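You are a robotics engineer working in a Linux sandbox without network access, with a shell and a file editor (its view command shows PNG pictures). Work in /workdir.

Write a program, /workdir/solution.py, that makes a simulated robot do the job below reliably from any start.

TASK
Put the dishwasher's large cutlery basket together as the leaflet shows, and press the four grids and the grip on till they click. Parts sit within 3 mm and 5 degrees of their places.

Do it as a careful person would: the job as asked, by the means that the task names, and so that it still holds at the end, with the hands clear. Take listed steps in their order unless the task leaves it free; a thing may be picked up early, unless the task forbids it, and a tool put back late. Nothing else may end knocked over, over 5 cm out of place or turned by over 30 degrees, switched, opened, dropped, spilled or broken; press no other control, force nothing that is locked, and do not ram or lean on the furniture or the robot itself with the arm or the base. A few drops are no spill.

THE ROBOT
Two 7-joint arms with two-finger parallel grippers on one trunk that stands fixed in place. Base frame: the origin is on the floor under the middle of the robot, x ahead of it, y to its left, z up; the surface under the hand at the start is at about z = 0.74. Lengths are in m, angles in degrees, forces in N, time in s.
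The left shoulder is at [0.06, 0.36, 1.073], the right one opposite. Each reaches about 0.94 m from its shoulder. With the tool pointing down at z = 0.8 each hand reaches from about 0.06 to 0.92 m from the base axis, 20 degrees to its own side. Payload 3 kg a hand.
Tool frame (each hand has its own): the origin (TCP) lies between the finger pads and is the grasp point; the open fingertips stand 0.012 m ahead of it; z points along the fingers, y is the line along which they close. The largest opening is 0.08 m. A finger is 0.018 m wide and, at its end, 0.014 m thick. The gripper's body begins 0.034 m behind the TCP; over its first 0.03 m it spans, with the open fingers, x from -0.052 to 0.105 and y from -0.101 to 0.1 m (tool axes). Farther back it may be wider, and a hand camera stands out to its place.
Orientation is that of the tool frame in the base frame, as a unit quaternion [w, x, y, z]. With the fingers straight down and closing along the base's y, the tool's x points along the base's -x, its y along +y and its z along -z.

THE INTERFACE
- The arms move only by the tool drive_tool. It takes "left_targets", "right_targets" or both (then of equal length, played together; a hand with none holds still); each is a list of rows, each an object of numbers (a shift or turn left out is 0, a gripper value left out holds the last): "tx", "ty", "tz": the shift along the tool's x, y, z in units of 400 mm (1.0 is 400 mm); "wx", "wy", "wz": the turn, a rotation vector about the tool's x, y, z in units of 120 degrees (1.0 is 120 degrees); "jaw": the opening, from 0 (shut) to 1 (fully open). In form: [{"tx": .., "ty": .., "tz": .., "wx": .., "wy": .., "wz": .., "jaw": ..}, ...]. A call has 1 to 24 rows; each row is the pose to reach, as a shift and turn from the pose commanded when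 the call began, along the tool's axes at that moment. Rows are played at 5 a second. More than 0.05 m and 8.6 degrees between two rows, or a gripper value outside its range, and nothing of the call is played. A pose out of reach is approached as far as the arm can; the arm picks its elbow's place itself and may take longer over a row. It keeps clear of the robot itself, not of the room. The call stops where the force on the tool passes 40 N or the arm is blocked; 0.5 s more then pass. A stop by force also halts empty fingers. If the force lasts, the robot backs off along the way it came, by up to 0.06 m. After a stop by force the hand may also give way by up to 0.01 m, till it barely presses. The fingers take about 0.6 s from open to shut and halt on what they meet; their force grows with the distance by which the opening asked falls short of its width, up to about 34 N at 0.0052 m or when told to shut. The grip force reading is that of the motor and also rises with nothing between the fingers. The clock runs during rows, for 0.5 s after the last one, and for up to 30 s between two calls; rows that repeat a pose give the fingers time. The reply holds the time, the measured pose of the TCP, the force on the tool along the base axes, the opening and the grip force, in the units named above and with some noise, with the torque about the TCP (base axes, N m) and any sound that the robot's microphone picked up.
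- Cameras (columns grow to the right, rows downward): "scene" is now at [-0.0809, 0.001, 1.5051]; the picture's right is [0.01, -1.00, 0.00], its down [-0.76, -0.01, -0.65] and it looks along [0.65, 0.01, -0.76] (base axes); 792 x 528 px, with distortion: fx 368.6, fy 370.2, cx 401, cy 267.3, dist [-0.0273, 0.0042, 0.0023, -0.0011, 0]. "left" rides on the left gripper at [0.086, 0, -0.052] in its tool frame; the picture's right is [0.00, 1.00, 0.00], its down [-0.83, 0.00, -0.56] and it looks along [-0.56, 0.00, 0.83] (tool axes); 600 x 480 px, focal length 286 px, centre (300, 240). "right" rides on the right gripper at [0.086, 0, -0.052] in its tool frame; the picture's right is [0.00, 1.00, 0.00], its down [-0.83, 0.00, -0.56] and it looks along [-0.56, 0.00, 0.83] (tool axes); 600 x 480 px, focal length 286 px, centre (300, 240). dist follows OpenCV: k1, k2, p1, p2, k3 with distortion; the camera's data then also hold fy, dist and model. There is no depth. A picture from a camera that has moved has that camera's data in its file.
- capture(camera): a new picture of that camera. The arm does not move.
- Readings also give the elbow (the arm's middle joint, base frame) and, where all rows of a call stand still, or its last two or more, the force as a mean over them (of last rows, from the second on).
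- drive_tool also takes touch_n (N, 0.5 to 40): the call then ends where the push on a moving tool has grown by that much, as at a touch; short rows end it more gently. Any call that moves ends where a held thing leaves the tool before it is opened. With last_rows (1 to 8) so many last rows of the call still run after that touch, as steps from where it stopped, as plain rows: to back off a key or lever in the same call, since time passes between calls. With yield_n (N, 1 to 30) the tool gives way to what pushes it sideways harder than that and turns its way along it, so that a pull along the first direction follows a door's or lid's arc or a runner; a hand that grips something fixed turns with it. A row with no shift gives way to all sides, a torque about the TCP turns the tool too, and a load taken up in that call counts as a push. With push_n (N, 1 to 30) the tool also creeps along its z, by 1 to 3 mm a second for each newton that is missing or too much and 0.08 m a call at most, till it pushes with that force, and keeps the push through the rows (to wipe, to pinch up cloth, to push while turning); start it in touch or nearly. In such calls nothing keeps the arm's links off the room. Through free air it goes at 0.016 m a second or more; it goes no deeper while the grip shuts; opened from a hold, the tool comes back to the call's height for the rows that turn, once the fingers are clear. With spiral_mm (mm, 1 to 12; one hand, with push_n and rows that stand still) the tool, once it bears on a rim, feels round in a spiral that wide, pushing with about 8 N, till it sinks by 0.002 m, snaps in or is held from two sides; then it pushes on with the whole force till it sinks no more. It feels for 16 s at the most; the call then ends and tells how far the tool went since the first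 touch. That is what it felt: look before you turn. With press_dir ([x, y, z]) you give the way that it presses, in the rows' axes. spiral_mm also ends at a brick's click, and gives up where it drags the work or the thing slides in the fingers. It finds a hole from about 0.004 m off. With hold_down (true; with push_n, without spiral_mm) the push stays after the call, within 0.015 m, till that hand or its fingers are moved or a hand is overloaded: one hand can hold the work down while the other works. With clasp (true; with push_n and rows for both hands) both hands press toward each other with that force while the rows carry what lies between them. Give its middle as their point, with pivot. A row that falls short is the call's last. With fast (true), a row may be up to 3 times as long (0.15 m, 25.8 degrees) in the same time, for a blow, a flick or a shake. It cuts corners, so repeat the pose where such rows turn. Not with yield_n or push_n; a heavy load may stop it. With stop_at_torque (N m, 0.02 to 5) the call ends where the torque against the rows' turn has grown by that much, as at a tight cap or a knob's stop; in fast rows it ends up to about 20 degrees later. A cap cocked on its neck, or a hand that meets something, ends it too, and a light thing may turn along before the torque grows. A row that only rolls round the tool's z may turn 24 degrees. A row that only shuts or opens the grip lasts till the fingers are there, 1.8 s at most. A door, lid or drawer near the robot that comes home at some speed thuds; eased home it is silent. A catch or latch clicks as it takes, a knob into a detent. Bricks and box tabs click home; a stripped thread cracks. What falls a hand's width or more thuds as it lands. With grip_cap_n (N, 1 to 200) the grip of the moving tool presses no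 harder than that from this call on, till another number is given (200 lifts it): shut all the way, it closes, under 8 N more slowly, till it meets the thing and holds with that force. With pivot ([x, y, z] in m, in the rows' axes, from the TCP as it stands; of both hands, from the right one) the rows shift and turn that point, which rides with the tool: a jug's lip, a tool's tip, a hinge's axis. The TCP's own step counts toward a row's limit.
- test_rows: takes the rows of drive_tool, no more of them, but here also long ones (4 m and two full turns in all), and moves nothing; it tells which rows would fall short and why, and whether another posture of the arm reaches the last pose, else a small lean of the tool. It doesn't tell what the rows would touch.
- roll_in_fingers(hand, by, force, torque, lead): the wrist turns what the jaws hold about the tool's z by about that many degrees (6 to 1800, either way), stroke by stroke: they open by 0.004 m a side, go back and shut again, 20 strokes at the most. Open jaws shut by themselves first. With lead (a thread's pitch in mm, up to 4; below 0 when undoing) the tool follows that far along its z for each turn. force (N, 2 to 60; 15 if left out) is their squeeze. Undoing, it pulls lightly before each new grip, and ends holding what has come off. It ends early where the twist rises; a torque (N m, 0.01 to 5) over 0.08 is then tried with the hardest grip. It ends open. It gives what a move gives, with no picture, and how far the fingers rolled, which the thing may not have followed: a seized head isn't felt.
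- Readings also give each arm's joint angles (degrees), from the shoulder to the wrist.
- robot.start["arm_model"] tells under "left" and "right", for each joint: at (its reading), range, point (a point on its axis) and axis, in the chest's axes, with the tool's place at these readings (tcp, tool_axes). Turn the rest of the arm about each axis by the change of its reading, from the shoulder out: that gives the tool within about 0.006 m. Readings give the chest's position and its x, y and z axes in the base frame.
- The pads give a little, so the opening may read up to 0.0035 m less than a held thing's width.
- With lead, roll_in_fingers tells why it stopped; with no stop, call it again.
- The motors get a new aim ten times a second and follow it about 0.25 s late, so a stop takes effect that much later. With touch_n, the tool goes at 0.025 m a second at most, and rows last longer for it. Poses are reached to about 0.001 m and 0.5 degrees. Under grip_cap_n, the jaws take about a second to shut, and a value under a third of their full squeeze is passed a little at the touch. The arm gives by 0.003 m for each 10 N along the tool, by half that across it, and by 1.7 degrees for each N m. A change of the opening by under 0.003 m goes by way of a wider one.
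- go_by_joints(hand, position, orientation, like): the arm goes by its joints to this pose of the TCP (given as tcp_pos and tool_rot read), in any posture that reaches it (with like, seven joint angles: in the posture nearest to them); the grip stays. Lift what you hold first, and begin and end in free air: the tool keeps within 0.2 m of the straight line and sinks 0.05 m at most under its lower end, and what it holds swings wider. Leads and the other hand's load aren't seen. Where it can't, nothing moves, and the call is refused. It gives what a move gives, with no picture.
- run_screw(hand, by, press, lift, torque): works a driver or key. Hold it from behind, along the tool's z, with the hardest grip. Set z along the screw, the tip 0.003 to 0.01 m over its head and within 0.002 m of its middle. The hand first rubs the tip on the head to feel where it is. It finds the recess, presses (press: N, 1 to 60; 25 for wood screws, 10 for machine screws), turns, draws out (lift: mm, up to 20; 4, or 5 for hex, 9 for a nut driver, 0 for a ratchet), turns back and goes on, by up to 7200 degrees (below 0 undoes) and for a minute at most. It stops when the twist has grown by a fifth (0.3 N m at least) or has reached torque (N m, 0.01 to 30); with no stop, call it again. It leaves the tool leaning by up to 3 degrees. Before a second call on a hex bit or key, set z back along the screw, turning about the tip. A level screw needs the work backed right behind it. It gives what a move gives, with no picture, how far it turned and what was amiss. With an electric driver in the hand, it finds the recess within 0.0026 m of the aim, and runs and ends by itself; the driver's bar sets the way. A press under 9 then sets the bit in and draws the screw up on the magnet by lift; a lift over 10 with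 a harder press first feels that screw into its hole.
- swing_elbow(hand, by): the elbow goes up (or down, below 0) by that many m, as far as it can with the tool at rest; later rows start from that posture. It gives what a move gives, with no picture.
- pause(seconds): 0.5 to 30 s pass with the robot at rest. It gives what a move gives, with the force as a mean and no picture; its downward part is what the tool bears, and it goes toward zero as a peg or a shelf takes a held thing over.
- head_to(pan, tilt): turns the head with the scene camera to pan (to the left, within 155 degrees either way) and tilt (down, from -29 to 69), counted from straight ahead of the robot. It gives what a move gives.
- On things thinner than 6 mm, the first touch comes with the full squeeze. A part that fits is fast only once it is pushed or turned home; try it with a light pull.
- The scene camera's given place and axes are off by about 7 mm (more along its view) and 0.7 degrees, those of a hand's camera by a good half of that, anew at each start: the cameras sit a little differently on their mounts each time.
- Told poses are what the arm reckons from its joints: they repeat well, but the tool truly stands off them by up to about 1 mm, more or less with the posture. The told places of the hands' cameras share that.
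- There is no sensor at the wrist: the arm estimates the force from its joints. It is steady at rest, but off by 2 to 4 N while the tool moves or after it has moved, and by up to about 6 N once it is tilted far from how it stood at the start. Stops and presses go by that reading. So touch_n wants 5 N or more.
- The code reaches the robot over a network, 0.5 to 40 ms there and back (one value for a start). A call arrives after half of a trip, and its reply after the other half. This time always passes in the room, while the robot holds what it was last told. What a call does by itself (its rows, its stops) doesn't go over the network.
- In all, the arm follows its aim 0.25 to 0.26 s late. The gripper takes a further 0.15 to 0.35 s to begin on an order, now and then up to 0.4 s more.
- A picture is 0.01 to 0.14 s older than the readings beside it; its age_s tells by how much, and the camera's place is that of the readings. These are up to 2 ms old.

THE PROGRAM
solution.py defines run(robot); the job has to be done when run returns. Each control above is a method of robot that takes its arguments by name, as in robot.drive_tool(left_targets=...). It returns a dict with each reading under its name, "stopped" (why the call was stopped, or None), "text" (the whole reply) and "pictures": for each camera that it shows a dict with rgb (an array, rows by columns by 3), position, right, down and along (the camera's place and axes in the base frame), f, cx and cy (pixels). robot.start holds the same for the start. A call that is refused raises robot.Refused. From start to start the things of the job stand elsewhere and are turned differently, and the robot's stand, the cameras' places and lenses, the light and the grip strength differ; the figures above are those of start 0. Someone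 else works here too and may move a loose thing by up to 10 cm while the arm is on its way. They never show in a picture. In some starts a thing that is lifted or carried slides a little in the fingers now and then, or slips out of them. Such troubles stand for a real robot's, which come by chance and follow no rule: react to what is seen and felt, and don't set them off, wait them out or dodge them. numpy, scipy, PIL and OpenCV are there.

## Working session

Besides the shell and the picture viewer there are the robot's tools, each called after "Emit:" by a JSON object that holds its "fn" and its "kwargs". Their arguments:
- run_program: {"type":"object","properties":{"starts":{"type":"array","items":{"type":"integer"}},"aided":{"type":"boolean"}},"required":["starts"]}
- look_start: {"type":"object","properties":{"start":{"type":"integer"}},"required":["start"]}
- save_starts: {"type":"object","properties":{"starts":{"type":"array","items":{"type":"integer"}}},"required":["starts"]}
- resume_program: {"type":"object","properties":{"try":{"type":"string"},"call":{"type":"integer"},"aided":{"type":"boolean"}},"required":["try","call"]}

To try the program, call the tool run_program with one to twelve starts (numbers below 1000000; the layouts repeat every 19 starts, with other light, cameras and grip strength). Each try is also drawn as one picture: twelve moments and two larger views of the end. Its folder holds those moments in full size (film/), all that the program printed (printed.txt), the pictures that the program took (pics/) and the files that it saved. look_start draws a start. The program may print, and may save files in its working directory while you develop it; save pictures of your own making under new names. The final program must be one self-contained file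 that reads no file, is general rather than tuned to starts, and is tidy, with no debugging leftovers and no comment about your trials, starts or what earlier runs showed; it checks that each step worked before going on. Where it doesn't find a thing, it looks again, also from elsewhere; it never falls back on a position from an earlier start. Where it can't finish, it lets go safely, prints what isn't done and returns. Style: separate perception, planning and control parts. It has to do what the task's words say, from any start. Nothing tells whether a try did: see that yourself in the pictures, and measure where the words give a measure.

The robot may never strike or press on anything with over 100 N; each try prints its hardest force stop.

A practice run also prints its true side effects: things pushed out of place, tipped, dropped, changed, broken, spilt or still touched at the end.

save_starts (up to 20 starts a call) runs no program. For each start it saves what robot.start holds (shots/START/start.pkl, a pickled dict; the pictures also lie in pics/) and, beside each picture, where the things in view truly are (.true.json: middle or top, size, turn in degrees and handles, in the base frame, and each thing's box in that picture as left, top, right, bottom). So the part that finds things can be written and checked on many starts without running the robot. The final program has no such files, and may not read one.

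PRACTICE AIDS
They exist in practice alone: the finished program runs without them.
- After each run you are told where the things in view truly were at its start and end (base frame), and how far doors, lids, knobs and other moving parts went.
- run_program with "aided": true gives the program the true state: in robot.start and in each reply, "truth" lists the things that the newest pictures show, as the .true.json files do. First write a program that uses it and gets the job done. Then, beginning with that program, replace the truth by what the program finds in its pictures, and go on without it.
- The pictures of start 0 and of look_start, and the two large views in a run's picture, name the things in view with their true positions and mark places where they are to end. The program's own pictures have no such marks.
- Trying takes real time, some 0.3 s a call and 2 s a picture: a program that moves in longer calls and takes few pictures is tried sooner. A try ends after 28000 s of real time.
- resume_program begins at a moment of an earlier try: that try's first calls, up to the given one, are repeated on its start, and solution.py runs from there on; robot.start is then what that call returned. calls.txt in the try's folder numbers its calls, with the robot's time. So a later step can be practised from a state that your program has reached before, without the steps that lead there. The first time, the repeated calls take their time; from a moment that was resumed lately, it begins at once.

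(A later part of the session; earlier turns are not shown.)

```bash
cd /workdir/dev; cat p3_scene.py
```

```text
# --------------------------------------------------------------------------------------
# The scene: what is known about the things on the table, and how pictures change it
# --------------------------------------------------------------------------------------

CELLS = np.array([(x, y) for x in np.arange(0.35, 1.0, 0.1) for y in np.arange(-0.7, 0.75, 0.1)])
STANDING = spread((4, 4, 1), (0.2, 0.2, 3))
MOUNTING = spread(4, 0.6)
OWN_ARM = spread(0.5, 0.07)
OTHER_ARM = spread(1.5, 0.25)


class Thing:
    def __init__(self, kind, pose):
        self.kind, self.pose = kind, pose

    def body(self, sigma=None):
        return Body(self.kind.shape, Estimate(self.pose, sigma))

    @property
    def middle(self):
        return apply(self.pose, self.kind.middle)

    def overlaps(self, other):
        return any(a.kind.hull.distance(apply(inverse(a.pose), b.middle[None]))[0] < 0.025
                   for a, b in ((self, other), (other, self)))


def both_ways(pose):
    return [pose, pose @ turn("z", 180)]


def levelled(pose):
    return shift(pose[0, 3], pose[1, 3], TABLE) @ turn("z", yaw_of(pose))


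def looseness(kind):
    """How far a thing may differ from the way in which it was taken to rest."""
    if kind is BASKET:
        return spread((5, 5, 3), (0.5, 0.5, 3))
    return spread((5, 5, 3), 6 if kind.clicks else (1.5, 1.5, 3))


def depths(picture):
    """The heights above their true ones at which things may seem to stand in a picture."""
    return np.arange(-9, 10, 3) * MM if picture.mount.error is None else (0,)


class Scene:
    def __init__(self):
        self.basket = self.leaflet = None
        self.loose = []         # parts that are still to be fitted
        self.fitted = []        # (kind, seat) of those in the basket

    def contents(self):
        return [Thing(kind, self.basket.pose @ seat) for kind, seat in self.fitted] if self.basket else []

    def things(self, *without):
        everything = [self.basket, self.leaflet, *self.loose, *self.contents()]
        return [thing for thing in everything if thing is not None and thing not in without]

    def screens(self, *without):
        """Bodies that only hide what is behind them."""
        return [thing.body() for thing in self.things(*without)]

    def cloud(self, *without):
        """Points all over the things, for the hands to keep away from."""
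        return np.concatenate([apply(thing.pose, thing.kind.skin) for thing in self.things(*without)] + [np.zeros((1, 3))])

    def detect(self, picture, kind):
        """Things of a kind that a picture seems to show and that aren't known yet, the likeliest first."""
        known, screens = self.things(), self.screens()
        starts = [start for start in self._candidates(picture, kind) if not any(map(Thing(kind, start).overlaps, known))]
        starts = [pose for start in distinct(starts, 4 * MM, 4)
                  for pose in likely_poses(picture, kind, start, screens, 7.5 * MM, 4, heights=depths(picture))[:1]]
        bodies = [fitted_from([picture], kind, start, looseness(kind), screens) for start in starts]
        bodies.sort(key=lambda body: -body.merit)
        found = []
        for body in bodies:
            thing = Thing(kind, body.pose)
            if (body.support > kind.sure and body.count > kind.least and body.merit > 0.3 * bodies[0].merit
                    and not any(map(thing.overlaps, known + found))):
                found.append(thing)
        return found

    def _candidates(self, picture, kind):
        """Rough poses at which a picture may show a kind of thing."""
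        hulls = [Body(thing.kind.hull, Estimate(thing.pose)) for thing in (self.leaflet, self.basket) if thing]
        rest, yaws = shift(z=TABLE + TRAY_FLOOR / 2), np.arange(0, 180, 5)
        if kind is LEAFLET:
            cells = [cell for cell in CELLS if cell[0] > 0.7 and abs(cell[1]) < 0.4]
            return search(picture, kind, rest @ LEAFLET_LEAN, cells, np.arange(-114, -65, 3), 0.05, 6, hulls, "white")
        if kind.clicks:
            return search(picture, kind, rest, orange_spots(picture), yaws, 0.025, 10, hulls, "orange")
        cells = CELLS[np.linalg.norm(np.c_[CELLS, np.full(len(CELLS), TABLE)] - picture.pose[:3, 3], axis=1) < 0.8]
        cells, count = busy_cells(picture, cells, 0.045, hulls), 10 if kind is DIVIDER else 3
        return [pose for tone in (kind.hull.tone, "busy")
                for pose in search(picture, kind, rest, cells, yaws, 0.05, count, hulls, tone)]

    def confirm(self, part, pictures):
        """Measure a loose part in close pictures. Tells whether they all show it."""
        body = track(pictures, part.kind, part.pose, looseness(part.kind), self.screens(part))
        if body.weakest < 0.5 * part.kind.sure or body.support < part.kind.sure or body.count < 60:
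            return False
        part.pose = body.pose
        return True

    def measure_basket(self, picture, hidden_by=(), anywhere=False):
        """The basket's pose in one picture, near where it was or also anywhere; None if it isn't seen.

        One that has been moved is taken to have kept the order of its ends.
        """
        def fitted_near(pose):
            self.basket = Thing(BASKET, min(both_ways(pose), key=lambda way: apart(way, last.pose)[1]) if last else pose)
            others = [*self.screens(self.basket), *hidden_by]
            return track([picture], BASKET, self.basket.pose, looseness(BASKET), others, heights=depths(picture))

        last = self.basket
        bodies = [fitted_near(last.pose)] if last else []
        if anywhere and not any(body.support > 0.7 for body in bodies):
            self.basket = None
            roughs = [levelled(pose) for pose in self._candidates(picture, BASKET)
                      if not last or apart(pose, last.pose)[0] < 0.2]
            bodies += [body for body in map(fitted_near, distinct(roughs, 0.015, 6))
                       if body.support > 0.55 and body.count > BASKET.least and not (last and body.merit < 1.2 * bodies[0].merit)]
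        body = max(bodies, key=lambda each: each.merit, default=None)
        if body is None or body.support < 0.5 or body.count < 100:
            self.basket = last
            return None
        self.basket = Thing(BASKET, levelled(body.pose))
        return body.pose

    def measure_leaflet(self, pictures):
        """Place the leaflet, which the hands must not brush, as well as these pictures allow."""
        sigma = spread((8, 8, 3), (0.5, 0.5, 3))
        starts = [self.leaflet] if self.leaflet else self.detect(pictures[0], LEAFLET)[:1]
        for start in starts:
            body = track(pictures, LEAFLET, start.pose, sigma, self.screens(self.leaflet))
            self.leaflet = Thing(LEAFLET, body.pose if body.support > 0.4 else start.pose)

    def calibrate(self, mount, pictures):
        """Find how a hand's camera truly sits, from its pictures of the basket. Tells whether they agree."""
        seen = [self.measure_basket(picture, anywhere=picture is pictures[0]) for picture in pictures]
        usable = [(picture, pose) for picture, pose in zip(pictures, seen) if pose is not None]
        if len(usable) < 3:
            return False
        for picture, pose in usable:
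            picture.shift_view(pose, self.basket.pose)
            picture.sway.sigma = OWN_ARM
        basket, mount.sigma = self.basket.body(spread((10, 10, 0.5), (0.05, 0.05, 5))), MOUNTING
        fit([picture for picture, _ in usable], [basket, *self.screens(self.basket)], (2, 2, 2, 1.5))
        sways = [np.abs(to_vector(picture.sway.pose)) for picture, _ in usable]
        mount.sigma = None
        for picture in pictures:
            picture.sway = Estimate(np.eye(4))
        if basket.weakest < 0.45 or np.any(sways > 4 * OWN_ARM):
            mount.pose, mount.error = mount.prior, None
            return False
        self.basket.pose = levelled(basket.pose)
        return True

    def _align(self, pictures, hidden_by):
        """Fit the basket to the working hand's picture (the first) and to the other hand's, whose arm errs otherwise."""
        seen = [self.measure_basket(picture, hidden_by, picture is pictures[-1]) for picture in reversed(pictures)]
        if all(pose is None for pose in seen):
            return None
        if len(seen) == 2 and seen[0] is not None:
            if np.any(np.greater(apart(seen[0], self.basket.pose), (0.007, 2.5))):
                return None
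            pictures[1].shift_view(seen[0], self.basket.pose)
        basket = self.basket.body(STANDING)
        for picture in pictures[1:]:
            picture.sway.sigma = OTHER_ARM
        fit(pictures, [basket, *self.screens(self.basket), *hidden_by])
        for picture in pictures:
            picture.sway.sigma = None
        self.basket.pose = levelled(basket.pose)
        return basket

    def gauge(self, pictures, part, tool):
        """Measure a held part and the basket together, as the working arm sees them.

        Returns the basket's pose; None if it isn't where it was, or the part isn't seen.
        """
        basket = self._align(pictures, [part.body()])
        if basket is None:
            return None
        sigma = in_fingers(tool, part.pose)
        held = track(pictures, part.kind, part.pose, sigma, self.screens(), tool @ turn("x", 90))
        held.estimate.prior = squeezed(tool, held.pose)
        for picture in pictures[1:]:
            picture.sway.sigma = OTHER_ARM
        fit(pictures, [basket, held, *self.screens(self.basket)], (3, 2, 2, 1.5))
        if min(basket.support, held.support) < 0.4 or min(basket.count, held.count) < 50:
            return None
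        part.pose, self.basket.pose = held.pose, levelled(basket.pose)
        return basket.pose

    def offset_from_seat(self, pictures, kind, seat):
        """How a part sits, counted from its seat; None if it isn't seen there."""
        basket = self._align(pictures, [Thing(kind, self.basket.pose @ seat).body()])
        if basket is None:
            return None
        bodies = [fitted_from(pictures, kind, raised(basket.pose @ seat, height), spread((1, 1, 2), 1), self.screens())
                  for height in (0, 0.005, 0.01, 0.016, 0.022, 0.03, 0.04)]
        part = max(bodies, key=lambda body: body.support * (1.1 if body is bodies[0] else 1.0))
        if part.support < 0.4 or part.count < 25:
            return None
        return inverse(basket.pose @ seat) @ part.pose


def pinched_axis(tool, pose):
    """Which of a part's axes the fingers close along."""
    return np.argmax(np.abs(pose[:3, :3].T @ tool[:3, 1]))


def in_fingers(tool, pose):
    """How far a held part may differ from its last known pose: it shifts and turns between the pads."""
    pinched = np.arange(3) == pinched_axis(tool, pose)
    return spread(np.where(pinched, 1, 3), np.where(pinched, 3, 1))


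def squeezed(tool, pose):
    """The nearest pose that the fingers allow a part: square to the pads and midway between them."""
    local = inverse(tool) @ pose
    normal = local[:3, pinched_axis(tool, pose)]
    square = from_vector(np.r_[0, 0, 0, np.cross(normal, (0, np.sign(normal[1]), 0))]) @ local
    square[1, 3] = 0
    return tool @ square
```

```bash
cd /workdir/dev; cat p4_planning.py
```

```text
# ======================================================================================
# Planning: reach, clearance, routes, viewpoints and grasps
# ======================================================================================

SIDES = {"left": 1, "right": -1}
DOWN = turn("y", 180)       # fingers down, the camera on the robot's side of them
ARM_GAP = 0.04              # kept between the two arms
LOOK_HEIGHT = 0.06          # of the last look at a part, above its grasp
CRUISE = TABLE + TALLEST + 0.012    # the lowest point of what is carried


def tool_pose(place, yaw=0.0, pitch=0.0):
    """A tool pose; with a pitch the fingers point away from the camera's side."""
    return shift(*place) @ turn("z", yaw) @ turn("y", -pitch) @ DOWN


def rest_pose(side):
    return tool_pose((0.38, 0.52 * SIDES[side], 1.08), 15 * SIDES[side])


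def shoulder(side):
    return np.array([0.06, 0.36 * SIDES[side], 1.073])


def bearing(side, point):
    x, y, _ = point - shoulder(side)
    return np.arctan2(y, x) / DEG


def wrist(side, tool):
    flange = apply(tool, [0, 0, -0.207])
    outward = flange - shoulder(side)
    outward -= tool[:3, 2] * (outward @ tool[:3, 2])
    return flange - 0.088 * outward / np.linalg.norm(outward)


def heading(side, tool):
    """The tool's yaw, in the turn that the last joint allows, and that joint's angle."""
    rotation, base = (tool @ DOWN)[:3, :3], bearing(side, wrist(side, tool))
    yaw = np.arctan2(rotation[1, 0] - rotation[0, 1], rotation[0, 0] + rotation[1, 1]) / DEG
    joint = (SIDES[side] * (yaw - base) + 225) % 360 - 225
    return base + SIDES[side] * joint, joint


def slack(side, tool):
    """How far a pose lies inside the arm's reach; below 0 outside it."""
    place = wrist(side, tool)
    stretch = np.linalg.norm(place - shoulder(side))
    off_trunk = place[0] - 0.17
    return min(0.712 - stretch, stretch - 0.25, off_trunk, (150 - abs(heading(side, tool)[1] + 45)) * 0.004)


def arm_balls(side, tool, elbow=None):
    """Middles and radii of balls that cover the hand and the forearm; an unknown elbow is taken to be up."""
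    start, end = shoulder(side), wrist(side, tool)
    if elbow is None:
        span = np.linalg.norm(end - start)
        along = (end - start) / span
        up = np.array([0, 0, 1]) - along * along[2]
        ahead = (span ** 2 + 0.327 ** 2 - 0.393 ** 2) / (2 * span)
        elbow = start + along * ahead + up / np.linalg.norm(up) * np.sqrt(max(0.327 ** 2 - ahead ** 2, 0))
    hand = np.array([(0, 30, -10, 35), (0, -30, -10, 35), (0, 65, -70, 55), (0, -65, -70, 55), (0, 0, -70, 55),
                     (85, 0, -55, 35), (0, 0, -145, 65), (0, 0, -225, 70)]) * MM
    return np.c_[np.r_[apply(tool, hand[:, :3]), np.linspace(end, elbow, 6)], np.r_[hand[:, 3], [0.075] * 6]]


def arm_gap(side, tools, balls):
    """The least room between an arm at some tool poses and the other arm's balls."""
    mine = np.concatenate([arm_balls(side, tool) for tool in tools])[:, None]
    return np.min(np.linalg.norm(mine[..., :3] - balls[:, :3], axis=2) - mine[..., 3] - balls[:, 3])


def opposite(side):
    return "right" if side == "left" else "left"


def clearance(cloud, tool, fingers_shape=None):
    """The room between the hand and the things, the trays' rims included."""
    near = apply(inverse(tool), cloud)
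    near = near[np.all(np.abs(near - (0, 0, -0.12)) < (0.18, 0.18, 0.25), axis=1)]
    shapes = [PALM, fingers_shape] if fingers_shape else [PALM]
    over_rims = apply(tool, PALM.corners)[:, 2].min() - TABLE - 0.015
    return min([over_rims] + [shape.distance(near).min(initial=0.07) for shape in shapes])


def between(side, start, goal, step=0.035):
    """Poses from a start to a goal, in steps that the arm takes, turning the way that the wrist can."""
    yaws = [heading(side, pose)[0] for pose in (start, goal)]
    leans = [to_vector(turn("z", -yaw) @ pose @ DOWN)[3:] for yaw, pose in zip(yaws, (start, goal))]
    ends = np.array([np.r_[pose[:3, 3], yaw * DEG, lean] for pose, yaw, lean in zip((start, goal), yaws, leans)])
    change = ends[1] - ends[0]
    steps = max(1, int(np.ceil(max(np.linalg.norm(change[:3]) / step, np.linalg.norm(change[3:]) / (7 * DEG)))))
    return [shift(*row[:3]) @ turn("z", row[3] / DEG) @ from_vector(np.r_[0, 0, 0, row[4:]]) @ DOWN
            for row in np.linspace(*ends, steps + 1)[1:]]


def routes(side, start, goal, cloud, gap, hang):
    """Ways that lead up, across and down to a goal, clear of the things, the most direct first.

    `hang` is how far a load reaches below the tool.
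    """
    def lifted(pose, height, pull=0.0):
        inward = (shoulder(side) - pose[:3, 3]) * (1, 1, 0)
        return shift(*inward / np.linalg.norm(inward) * pull) @ raised(pose, max(0, height - pose[2, 3]))

    def room(poses):
        return min(min(clearance(cloud, pose, shape), slack(side, pose) + 0.02) for pose in poses)

    shape, cruise = fingers(gap), CRUISE + (hang or 0.04)
    ways = [[lifted(start, height), lifted(start, height, pull), lifted(goal, height, pull), lifted(goal, height)]
            for pull in (0, 0.08, 0.16) for height in (cruise, cruise + 0.07)]
    ways.append([lifted(start, cruise), lifted(start, cruise, 0.08), rest_pose(side), lifted(goal, cruise)])
    if not hang and np.linalg.norm((goal - start)[:2, 3]) < 0.12:
        ways.insert(0, [])
    enough, tried = min(0.02, room([start, goal]) - 2 * MM), []
    for way in ways:
        poses = [start]
        for stop in way + [goal]:
            if np.abs(stop - poses[-1]).max() > 1e-4 or len(poses) == 1 and stop is goal:
                poses += between(side, poses[-1], stop)
        if not any(np.array_equal(poses, other) for _, other in tried):
            tried.append((room(poses), poses))
            if tried[-1][0] >= enough:
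                yield poses[1:]
    for space, poses in sorted(tried, key=lambda each: -each[0]):
        if min(enough - 0.005, 0.004) < space < enough:
            yield poses[1:]


def view_of(target, distance, yaw, pitch):
    """The tool pose from which the hand's camera looks straight at a point."""
    camera = tool_pose((0, 0, 0), yaw, pitch) @ CAMERA
    return tool_pose(target - apply(camera, [0, 0, distance]), yaw, pitch)


def viewpoints(side, target, distance, yaws, pitch, cloud, balls=None):
    """Free tool poses that differ from each other, those nearest to a wished view first, clear of an arm's balls."""
    def cost(view):
        off = min(abs((view[1] - yaw + 180) % 360 - 180) for yaw in yaws)
        return (off / 25) ** 2 + ((view[0] - distance) / 0.05) ** 2 + ((view[2] - pitch) / 15) ** 2

    views = itertools.product(distance + np.arange(-0.04, 0.21, 0.04), np.arange(-180, 180, 10), range(0, 36, 5))
    shape, given = fingers(WIDE), []
    for view in sorted(views, key=cost):
        tool = view_of(target, *view)
        if (tool[2, 3] > TABLE + TALLEST + 0.04 and slack(side, tool) > 0.005 and abs(heading(side, tool)[1]) < 110
                and all(apart(tool, other)[0] > 0.06 for other in given)
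                and (balls is None or arm_gap(side, [tool], balls) > ARM_GAP + 0.02)
                and clearance(cloud, tool, shape) > 0.04):
            given.append(tool)
            yield tool


class Grasp:
    """A way to take a part, given by the tool's poses in the part's frame.

    The tool may close across the part, lean in the plane between its fingers, sit off the middle, or come
    rolled, in which case the part turns to the pads as they close.
    """

    def __init__(self, kind, across=0, lean=0, flip=0, roll=0, offset=0.0):
        self.width = kind.widths[across]
        self.opening = min(self.width + 0.02, WIDE)
        height = kind.tips + 12 * MM * np.cos(lean * DEG) + 9 * MM * np.sin(abs(lean) * DEG) + abs(roll) * 0.35 * MM
        self.hold = tool_pose((offset, 0, height), flip + 90 * across, lean)
        self.approach = shift(z=kind.middle[2]) @ turn("x", roll) @ shift(z=-kind.middle[2]) @ self.hold
        self.cost = abs(lean) + 2 * abs(roll) + 800 * abs(offset) + 400 * self.width * across


@functools.lru_cache(maxsize=None)
def grasps(kind):
    """The ways to take a part, the plainest first."""
    ways = [(across, 0, 0.0) for across in range(len(kind.widths))]
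    if kind is GRIP:
        ways += [(0, roll, offset) for roll in (0, 12, -12) for offset in (0, 0.02, -0.02) if roll or offset]
    found = [Grasp(kind, across, lean, flip, roll, offset)
             for across, roll, offset in ways for lean in (0, 8, -8, 14, -14, 20, -20, 28, -28) for flip in (0, 180)]
    return sorted(found, key=lambda grasp: grasp.cost)


def strain(side, tool, height, cloud, fingers_shape=None):
    """How hard it is for a hand to come down to a pose from a height above it; infinite if it can't."""
    reach = min(slack(side, tool), slack(side, raised(tool, height)))
    room = clearance(cloud, tool, fingers_shape) if reach > 0 else 0
    if room < 4 * MM:
        return np.inf
    return 1000 * (max(0.02 - reach, 0) + max(0.02 - room, 0)) + abs(heading(side, tool)[1] + 10) / 30


def plan_setting(side, kind, hold, goals, cloud):
    """The best of the goals for a part that the tool holds at `hold`: (strain, goal, height of the release).

    A divider slides down the last bit by itself, which keeps the palm off the handle.
    """
    heights = (0.018, 0.03, 0.042) if kind is DIVIDER else (0.0,)
    rated = [(strain(side, raised(goal @ hold, height), kind.depth + 0.06 - height, cloud) + 1500 * (height - heights[0]),
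              goal, height) for goal in goals for height in heights]
    return min(rated, key=lambda each: each[0])


def plan_transfer(part, goals, cloud, sides=SIDES):
    """The best hand and grasp to take a part to one of the goals: (strain, side, grasp)."""
    best = (np.inf, None, None)
    for grasp, side in itertools.product(grasps(part.kind), sides):
        total = grasp.cost
        if total < best[0]:
            total += strain(side, part.pose @ grasp.approach, LOOK_HEIGHT + 0.1, cloud, fingers(grasp.opening))
        if total < best[0]:
            total += plan_setting(side, part.kind, grasp.hold, goals, cloud)[0]
        if total < best[0]:
            best = (total, side, grasp)
    return best


def free_places(cloud):
    """Poses on the bare table in front of the robot, the roomiest and handiest first."""
    tree = cKDTree(cloud[:, :2])
    spots = sorted(itertools.product(np.arange(0.38, 0.7, 0.04), np.arange(-0.24, 0.2, 0.04)),
                   key=lambda spot: abs(spot[0] - 0.48) + abs(spot[1]) - 3 * min(tree.query(spot)[0], 0.13))
    return [shift(*spot, TABLE) for spot in spots if tree.query(spot)[0] > 0.07]


def plan_relay(part, goals, cloud):
    """For a part that no one grasp takes to a goal: the poses on the table where it can be taken anew."""
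    for place, yaw in itertools.product(free_places(cloud)[:12], (0, 90, 45, 135)):
        stop = place @ turn("z", yaw)
        if (plan_transfer(Thing(part.kind, stop), goals, cloud)[0] < 30
                and plan_transfer(part, both_ways(stop), cloud)[0] < np.inf):
            return both_ways(stop)
    return None
```

```bash
cd /workdir/dev; cat p5_control.py p6_job.py
```

```text
# ======================================================================================
# Control: one arm with its gripper and its camera
# ======================================================================================

REST_JOINTS = {"left": [-25, -35, 0, 145, 0, 70, -10], "right": [25, -35, 0, 145, 0, 70, -10]}


class Trouble(Exception):
    """Something went wrong that a fresh look and another try may mend."""


class Slipped(Trouble):
    """The part has left the fingers."""


class Hand:
    def __init__(self, robot, side):
        self.robot, self.side = robot, side
        self.mount = Estimate(np.eye(4))
        self.load = self.hold = None    # the kind of part in the fingers, and the tool's pose in that part's frame
        self.clicked = False
        self.read(robot.start)

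    def read(self, reply):
        self.pose = shift(*reply[f"{self.side}_tcp_pos"])
        self.pose[:3, :3] = Rotation.from_quat(np.roll(reply[f"{self.side}_tool_rot"], -1)).as_matrix()
        self.gap = reply[f"{self.side}_finger_gap"]
        self.elbow = np.array(reply[f"{self.side}_elbow"])
        self.stopped = reply["stopped"]
        self.clicked |= "snap" in reply["text"]

    @property
    def part(self):
        return Thing(self.load, self.pose @ inverse(self.hold))

    @property
    def hang(self):
        """How far the load reaches below the tool."""
        return self.pose[2, 3] - apply(self.part.pose, self.load.hull.corners)[:, 2].min() if self.load else 0.0

    def balls(self, *poses):
        """The room that the arm takes up now, and at some poses nearby."""
        return np.concatenate([arm_balls(self.side, pose, self.elbow) for pose in (self.pose, *poses)])

    def rows(self, poses, gap=None):
        steps = [to_vector(inverse(self.pose) @ pose) / spread(400, 120) for pose in poses]
        rows = [dict(zip(("tx", "ty", "tz", "wx", "wy", "wz"), map(float, step))) for step in steps]
        if gap is not None:
            rows[0]["jaw"] = gap / WIDE
        return {f"{self.side}_targets": rows}

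    def can_follow(self, poses):
        """Ask the robot whether the arm gets through some poses."""
        try:
            return "fall short" not in self.robot.test_rows(**self.rows(poses[::-1 - len(poses) // 24][::-1]))["text"]
        except self.robot.Refused:
            return False

    def drive(self, poses, gap=None, **options):
        """Play poses as rows. Tells whether they were played to their end."""
        for first in range(0, len(poses), 24):
            batch = poses[first:first + 24]
            try:
                self.read(self.robot.drive_tool(**self.rows(batch, gap), **options))
            except self.robot.Refused as refusal:
                raise Trouble(f"the {self.side} arm refused a move: {refusal}") from None
            if self.load and self.gap < 1.2 * MM:
                name, self.load = self.load.name, None
                raise Slipped(f"the {name} slipped out of the {self.side} hand")
            if self.stopped or np.any(np.greater(apart(batch[-1], self.pose), (0.012, 3))):
                return False
        return True

    def follow(self, poses, gap=None):
        """Go along poses through free air, and come to rest at the last."""
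        if not self.drive([*poses, poses[-1]], gap):
            raise Trouble(f"the {self.side} hand didn't get through: {self.stopped or 'it fell short'}")

    def unwind(self):
        """Go to rest by the joints, which also gets the arm out of a posture in which it is stuck."""
        goal = rest_pose(self.side)
        turned = np.roll(Rotation.from_matrix(goal[:3, :3]).as_quat(), 1)
        try:
            self.read(self.robot.go_by_joints(hand=self.side, position=goal[:3, 3].tolist(), orientation=turned.tolist(),
                                              like=REST_JOINTS[self.side]))
        except self.robot.Refused as refusal:
            raise Trouble(f"the {self.side} arm can't get back to rest: {refusal}") from None

    def rise(self, height):
        self.follow(between(self.side, self.pose, raised(self.pose, height)))

    def lower(self, goal, start, end, step, force=8.0, gap=None):
        """Come straight down on a goal between two heights above it, till a touch. Returns the height reached."""
        heights = np.linspace(start, end, 1 + int(np.ceil(abs(start - end) / step)))
        poses = between(self.side, self.pose, raised(goal, start)) + [raised(goal, height) for height in heights[1:]]
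        if not self.drive(poses, gap, touch_n=force) and not self.stopped:
            raise Trouble(f"the {self.side} hand fell short")
        return self.height_over(goal)

    def height_over(self, goal):
        return self.pose[2, 3] - goal[2, 3]

    def grip(self, gap):
        self.drive([self.pose], gap)

    def release(self):
        self.load = None
        self.grip(min(self.gap + 0.016, WIDE))

    def picture(self, other):
        """A picture in which this hand's fingers and the other hand hide what is behind them."""
        data = self.robot.capture(camera=self.side)["pictures"][self.side]
        blinds = [(fingers(self.gap), self.pose), (KNUCKLES, self.pose), (fingers(other.gap), other.pose), (PALM, other.pose)]
        return Picture(data, self.mount, [Body(shape, Estimate(pose)) for shape, pose in blinds])


# ======================================================================================
# The job
# ======================================================================================

# Places on the table to look at when searching, with the yaw to look from
SURVEY = [(0.66, 0.0, 20), (0.64, 0.1, -10), (0.66, -0.38, 0), (0.66, 0.4, 0),
          (0.5, -0.2, 40), (0.5, 0.2, -40), (0.8, -0.3, -20), (0.8, 0.35, 20),
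          (0.5, -0.5, -30), (0.5, 0.5, 30), (0.75, -0.02, 35), (0.75, 0.05, -35)]
NUDGES = np.array([(0, 0), (0, 0), (2.5, 0), (-2.5, 0), (0, 2), (0, -2)]) * MM      # for a part that won't go in
TRIES = 8


class Job:
    def __init__(self, robot):
        self.robot = robot
        self.hands = {side: Hand(robot, side) for side in SIDES}
        self.scene = Scene()
        self.searched = []      # the places looked at since the last part was fitted

    def run(self):
        try:
            self.persist(self.get_ready)
            for kind, seat in STEPS:
                self.persist(self.fit_part, kind, seat)
            print("The basket is put together.")
        except Trouble as trouble:
            missing = [kind.name for kind, _ in STEPS[len(self.scene.fitted):]]
            print(f"Not fitted: {', '.join(missing)} ({trouble}).")
        self.clear_away()

    @staticmethod
    def persist(step, *arguments):
        for left in reversed(range(TRIES)):
            try:
                return step(*arguments)
            except Trouble as trouble:
                if not left:
                    raise
                print(f"Trying again: {trouble}.")

    # ---------------------------------------------------------------- moving

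    def other(self, hand):
        return self.hands[opposite(hand.side)]

    def gets_through(self, hand, poses):
        balls = self.other(hand).balls()
        enough = min(ARM_GAP, arm_gap(hand.side, [hand.pose], balls) - 0.01)
        return arm_gap(hand.side, poses, balls) > enough and hand.can_follow(poses)

    def find_way(self, hand, goal, tries=7):
        ways = routes(hand.side, hand.pose, goal, self.scene.cloud(), hand.gap, hand.hang)
        return next((poses for poses in itertools.islice(ways, tries) if self.gets_through(hand, poses)), None)

    def park(self, hand):
        if apart(hand.pose, rest_pose(hand.side))[0] > 0.02:
            poses = self.find_way(hand, rest_pose(hand.side))
            if poses:
                hand.follow(poses)
            else:
                hand.drive(between(hand.side, hand.pose, raised(hand.pose, max(1.1 - hand.pose[2, 3], 0.01))))
                hand.unwind()

    def make_room(self, hand, goal):
        """Send the other hand away if it stands in the straight way to a goal."""
        if not self.gets_through(hand, between(hand.side, hand.pose, goal)):
            self.park(self.other(hand))

    def reach(self, hand, goal, gap=None):
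        """Take a hand over the things to a pose; the other one makes room if it is empty. Tells whether it went."""
        other = self.other(hand)
        poses = self.find_way(hand, goal, 7 if other.load else 2)
        if not poses and not other.load:
            self.park(other)
            poses = self.find_way(hand, goal)
        if poses:
            hand.follow(poses, gap)
        return bool(poses)

    def travel(self, hand, goal, gap=None):
        if not self.reach(hand, goal, gap):
            self.park(hand)
            if not self.reach(hand, goal, gap):
                raise Trouble(f"the {hand.side} hand finds no way")

    def clear_away(self):
        for hand in self.hands.values():
            try:
                if hand.load:
                    self.put_down(hand, [place @ turn("z", yaw) for place in free_places(self.scene.cloud())[:12]
                                         for yaw in range(0, 360, 90)])
                self.park(hand)
            except Trouble as trouble:
                print(f"The {hand.side} hand isn't cleared away: {trouble}.")

    # ---------------------------------------------------------------- looking

    def picture(self, hand):
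        return hand.picture(self.other(hand))

    def look(self, hand, target, distance, yaws, pitch, balls=None):
        """A picture of a point from near the wished view; None if the hand can't get to any."""
        if balls is None and self.other(hand).load:
            balls = self.other(hand).balls()
        for view in itertools.islice(viewpoints(hand.side, target, distance, yaws, pitch, self.scene.cloud(), balls), 6):
            there = np.all(np.less(apart(view, hand.pose), (0.015, 4))) and hand.gap > WIDE - 0.005
            if there or self.reach(hand, view, WIDE):
                return self.picture(hand)
        return None

    def survey(self, near=None):
        """Pictures of the table by the free hands, one after another, beginning near a point."""
        spots = SURVEY if near is None else sorted(SURVEY, key=lambda spot: np.linalg.norm(spot[:2] - near[:2]))
        for x, y, yaw in sorted(spots, key=self.searched.count):
            self.searched.append((x, y, yaw))
            hand = self.hands["left" if y > 0 else "right"]
            picture = self.look(self.other(hand) if hand.load else hand, np.array([x, y, TABLE + 0.03]), 0.46, [yaw], 10)
            if picture:
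                yield picture

    def find_basket(self):
        """Search for the basket. Returns the picture that shows it."""
        for picture in self.survey(self.scene.basket.middle if self.scene.basket else None):
            if self.scene.measure_basket(picture, anywhere=True) is not None:
                return picture
        raise Trouble("the basket isn't to be seen")

    def get_ready(self):
        """Find the basket and the leaflet, and learn from the basket how each hand's camera sits."""
        for hand in self.hands.values():
            self.park(hand)
        self.scene.leaflet = self.scene.basket = None
        self.scene.measure_leaflet([Picture(self.robot.capture(camera="scene")["pictures"]["scene"], Estimate(np.eye(4)))])
        overviews = [self.find_basket()]
        for hand in (self.hands["right"], self.hands["left"]):
            target = self.scene.basket.middle
            ahead = bearing(hand.side, target)
            views = [(0.4, 0, 10, 0.12 * SIDES[hand.side]), (0.27, -70, 0, 0.08), (0.27, 0, 30, 0), (0.27, 70, 0, -0.08)]
            pictures = [self.look(hand, target + apply(turn("z", ahead + yaw), [0, aside, 0]), distance, [ahead + yaw], pitch)
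                        for distance, yaw, pitch, aside in views]
            pictures = [picture for picture in pictures if picture]
            if not self.scene.calibrate(hand.mount, pictures):
                raise Trouble(f"the {hand.side} camera's views of the basket don't agree")
            overviews.append(pictures[0])
        self.scene.measure_leaflet(overviews)

    def find(self, kind):
        """The loose parts of a kind; where none is known, they are searched for."""
        def known():
            return [part for part in self.scene.loose if part.kind is kind]

        needed = [each for each, _ in STEPS[len(self.scene.fitted):]].count(kind)
        if not known():
            for count, picture in enumerate(self.survey(np.array([0.66, -0.3 if kind.clicks else 0.4]))):
                self.scene.loose += self.scene.detect(picture, kind)[:needed - len(known())]
                if len(known()) == needed or (known() and count):
                    break
        if not known():
            raise Trouble(f"no {kind.name} is to be seen")
        return known()

    def check(self, part, pictures):
        """Measure a loose part afresh. If it has gone, it is forgotten, and searched for in the newest picture."""
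        if not self.scene.confirm(part, pictures):
            self.scene.loose.remove(part)
            self.scene.loose += self.scene.detect(pictures[0], part.kind)[:1]
            raise Trouble(f"a {part.kind.name} isn't where it was")

    def watch(self, hand, goal, kind, attempt=0):
        """Pictures of the work at a seat: the working hand's own, and the other hand's, from anew at each attempt."""
        balls = hand.balls(raised(goal @ hand.hold, kind.depth), goal @ hand.hold)
        angle = (60, 40, 75)[attempt % 3] if kind is DIVIDER else (50, 70, 30)[attempt % 3]
        yaws = yaw_of(goal) + np.array([angle, 180 - angle, -angle, angle - 180])
        aside = self.look(self.other(hand), raised(goal, kind.depth + 0.02)[:3, 3], 0.34, yaws, 25, balls)
        return [picture for picture in (self.picture(hand), aside) if picture]

    # ---------------------------------------------------------------- handling

    def fit_part(self, kind, seat):
        hand = next((hand for hand in self.hands.values() if hand.load), None) or self.fetch(kind, seat)
        goal = self.insert(hand, seat)
        if not kind.clicks:
            self.see_home(hand, kind, seat, goal)
        self.scene.fitted.append((kind, seat))
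        self.searched.clear()

    def fetch(self, kind, seat):
        """Pick up the handiest part for a seat, by way of a stop on the table if no grasp serves both ends."""
        parts = self.find(kind)
        goals = both_ways(self.scene.basket.pose @ seat)
        strains = [plan_transfer(part, goals, self.scene.cloud(part))[0] for part in parts]
        part = parts[np.argmin(strains)]
        if min(strains) > 45 and kind.clicks:
            stops = plan_relay(part, goals, self.scene.cloud(part))
            if stops:
                part = self.put_down(self.pick(part, stops), stops)
        return self.pick(part, goals)

    def pick(self, part, goals):
        """Look at a part from aside and from above, take it and lift it. Returns the hand."""
        def plan(sides):
            _, side, grasp = plan_transfer(part, goals, self.scene.cloud(part), sides)
            if grasp is None:
                self.scene.loose.remove(part)
                raise Trouble(f"no grasp takes the {part.kind.name} to its place")
            return self.hands[side], grasp

        hand, grasp = plan(SIDES)
        yaw = heading(hand.side, part.pose @ grasp.approach)[0]
        aside = self.look(hand, part.middle, 0.26, [yaw - 50, yaw + 50], 5)
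        if aside:
            self.check(part, [aside])
            hand, grasp = plan([hand.side])
        self.travel(hand, raised(part.pose @ grasp.approach, LOOK_HEIGHT), WIDE)
        self.check(part, [picture for picture in (self.picture(hand), aside) if picture])
        goal = part.pose @ grasp.approach
        self.make_room(hand, goal)
        hand.follow(between(hand.side, hand.pose, raised(goal, 0.045)), grasp.opening)
        if hand.lower(goal, 0.04, 0, 0.005) > 3 * MM:
            hand.rise(LOOK_HEIGHT)
            raise Trouble(f"the fingers met something over the {part.kind.name}")
        hand.grip(0)
        if not max(grasp.width - 3 * MM, 1.2 * MM) < hand.gap < grasp.width + 2 * MM:
            hand.release()
            hand.rise(LOOK_HEIGHT)
            raise Trouble(f"the fingers didn't close on the {part.kind.name}")
        self.scene.loose.remove(part)
        hand.load, hand.hold = part.kind, inverse(squeezed(hand.pose, part.pose)) @ hand.pose
        hand.rise(0.04)
        return hand

    def put_down(self, hand, places):
        """Set the held part on the table."""
        _, place, _ = plan_setting(hand.side, hand.load, hand.hold, places, self.scene.cloud())
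        goal = place @ hand.hold
        self.travel(hand, raised(goal, 0.03))
        hand.lower(goal, 0.02, -0.012, 0.003, force=6)
        part = hand.part
        hand.release()
        self.scene.loose.append(part)
        hand.rise(LOOK_HEIGHT)
        return part

    def line_up(self, hand, seat, attempt):
        """Hold the part over its seat and measure both. Returns the part's goal and the height of its release."""
        kind, low = hand.load, attempt > 0
        for failures in range(4):
            cloud = self.scene.cloud()
            effort, goal, release = plan_setting(hand.side, kind, hand.hold, both_ways(self.scene.basket.pose @ seat), cloud)
            if effort == np.inf:
                raise Trouble(f"the {hand.side} hand can't take the {kind.name} to its seat")
            height = kind.depth + 0.015 if low else CRUISE - goal[2, 3]
            if low:
                hand.follow(between(hand.side, hand.pose, raised(goal @ hand.hold, height)))
            else:
                self.travel(hand, raised(goal @ hand.hold, height))
            pictures, part = self.watch(hand, goal, kind, attempt + failures // 2), hand.part
            basket = self.scene.gauge(pictures, part, hand.pose)
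            if basket is None:
                low = False
                self.find_basket()
                continue
            hand.hold = inverse(part.pose) @ hand.pose
            goal = min(both_ways(basket @ seat), key=lambda pose: apart(pose, goal)[1])
            if np.all(np.less(apart(raised(goal, height), part.pose), (0.006, 3))):
                return goal, release
        raise Trouble(f"the {kind.name} can't be lined up with its seat")

    def insert(self, hand, seat):
        """Bring the held part into its seat and let go of it. Returns the seat's pose."""
        kind = hand.load
        for attempt, nudge in enumerate(NUDGES * (0.6 if kind.clicks else 1.0)):
            goal, release = self.line_up(hand, seat, attempt)
            tool, above = goal @ shift(*nudge) @ hand.hold, kind.depth + 0.008
            self.make_room(hand, raised(tool, release))
            if self.enter(hand, tool, above, release):
                hand.release()
                hand.rise(0.06)
                return goal
            hand.rise(max(above + 0.007 - hand.height_over(tool), 0.01))
        raise Trouble(f"the {kind.name} doesn't go in")

    @staticmethod
    def enter(hand, tool, above, release):
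        """Lower the held part, feeling its way. Tells whether it got to its seat, and clicked if it should."""
        kind, hand.clicked = hand.load, False
        if hand.lower(tool, hand.height_over(tool), above, 0.005) > above + 0.003:
            return False
        height = hand.lower(tool, above, release or -0.004, 0.002 if kind.clicks else 0.005)
        if kind.clicks and not hand.clicked and height < 4 * MM:
            hand.lower(tool, height, height - 0.009, 0.002, force=20)
        return hand.clicked if kind.clicks else height < release + 2.5 * MM

    def see_home(self, hand, kind, seat, goal):
        """Check that a plate that has been let go sits in its seat, and push it down if it stands proud."""
        for attempt in range(3):
            offset = self.scene.offset_from_seat(self.watch(hand, goal, kind, attempt), kind, seat)
            if offset is not None and np.all(np.less(apart(np.eye(4), offset), (2.5 * MM, 3))):
                return
            top = raised(goal @ hand.hold, kind.hull.bounds[1, 2] - kind.tips)
            hand.grip(0)
            height = hand.lower(top, hand.height_over(top), -0.006, 0.004, force=10)
            hand.rise(0.06)
            if offset is None and abs(height) < 2 * MM:
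                return
        raise Trouble(f"the {kind.name} isn't in its seat")


def run(robot):
    Job(robot).run()
```

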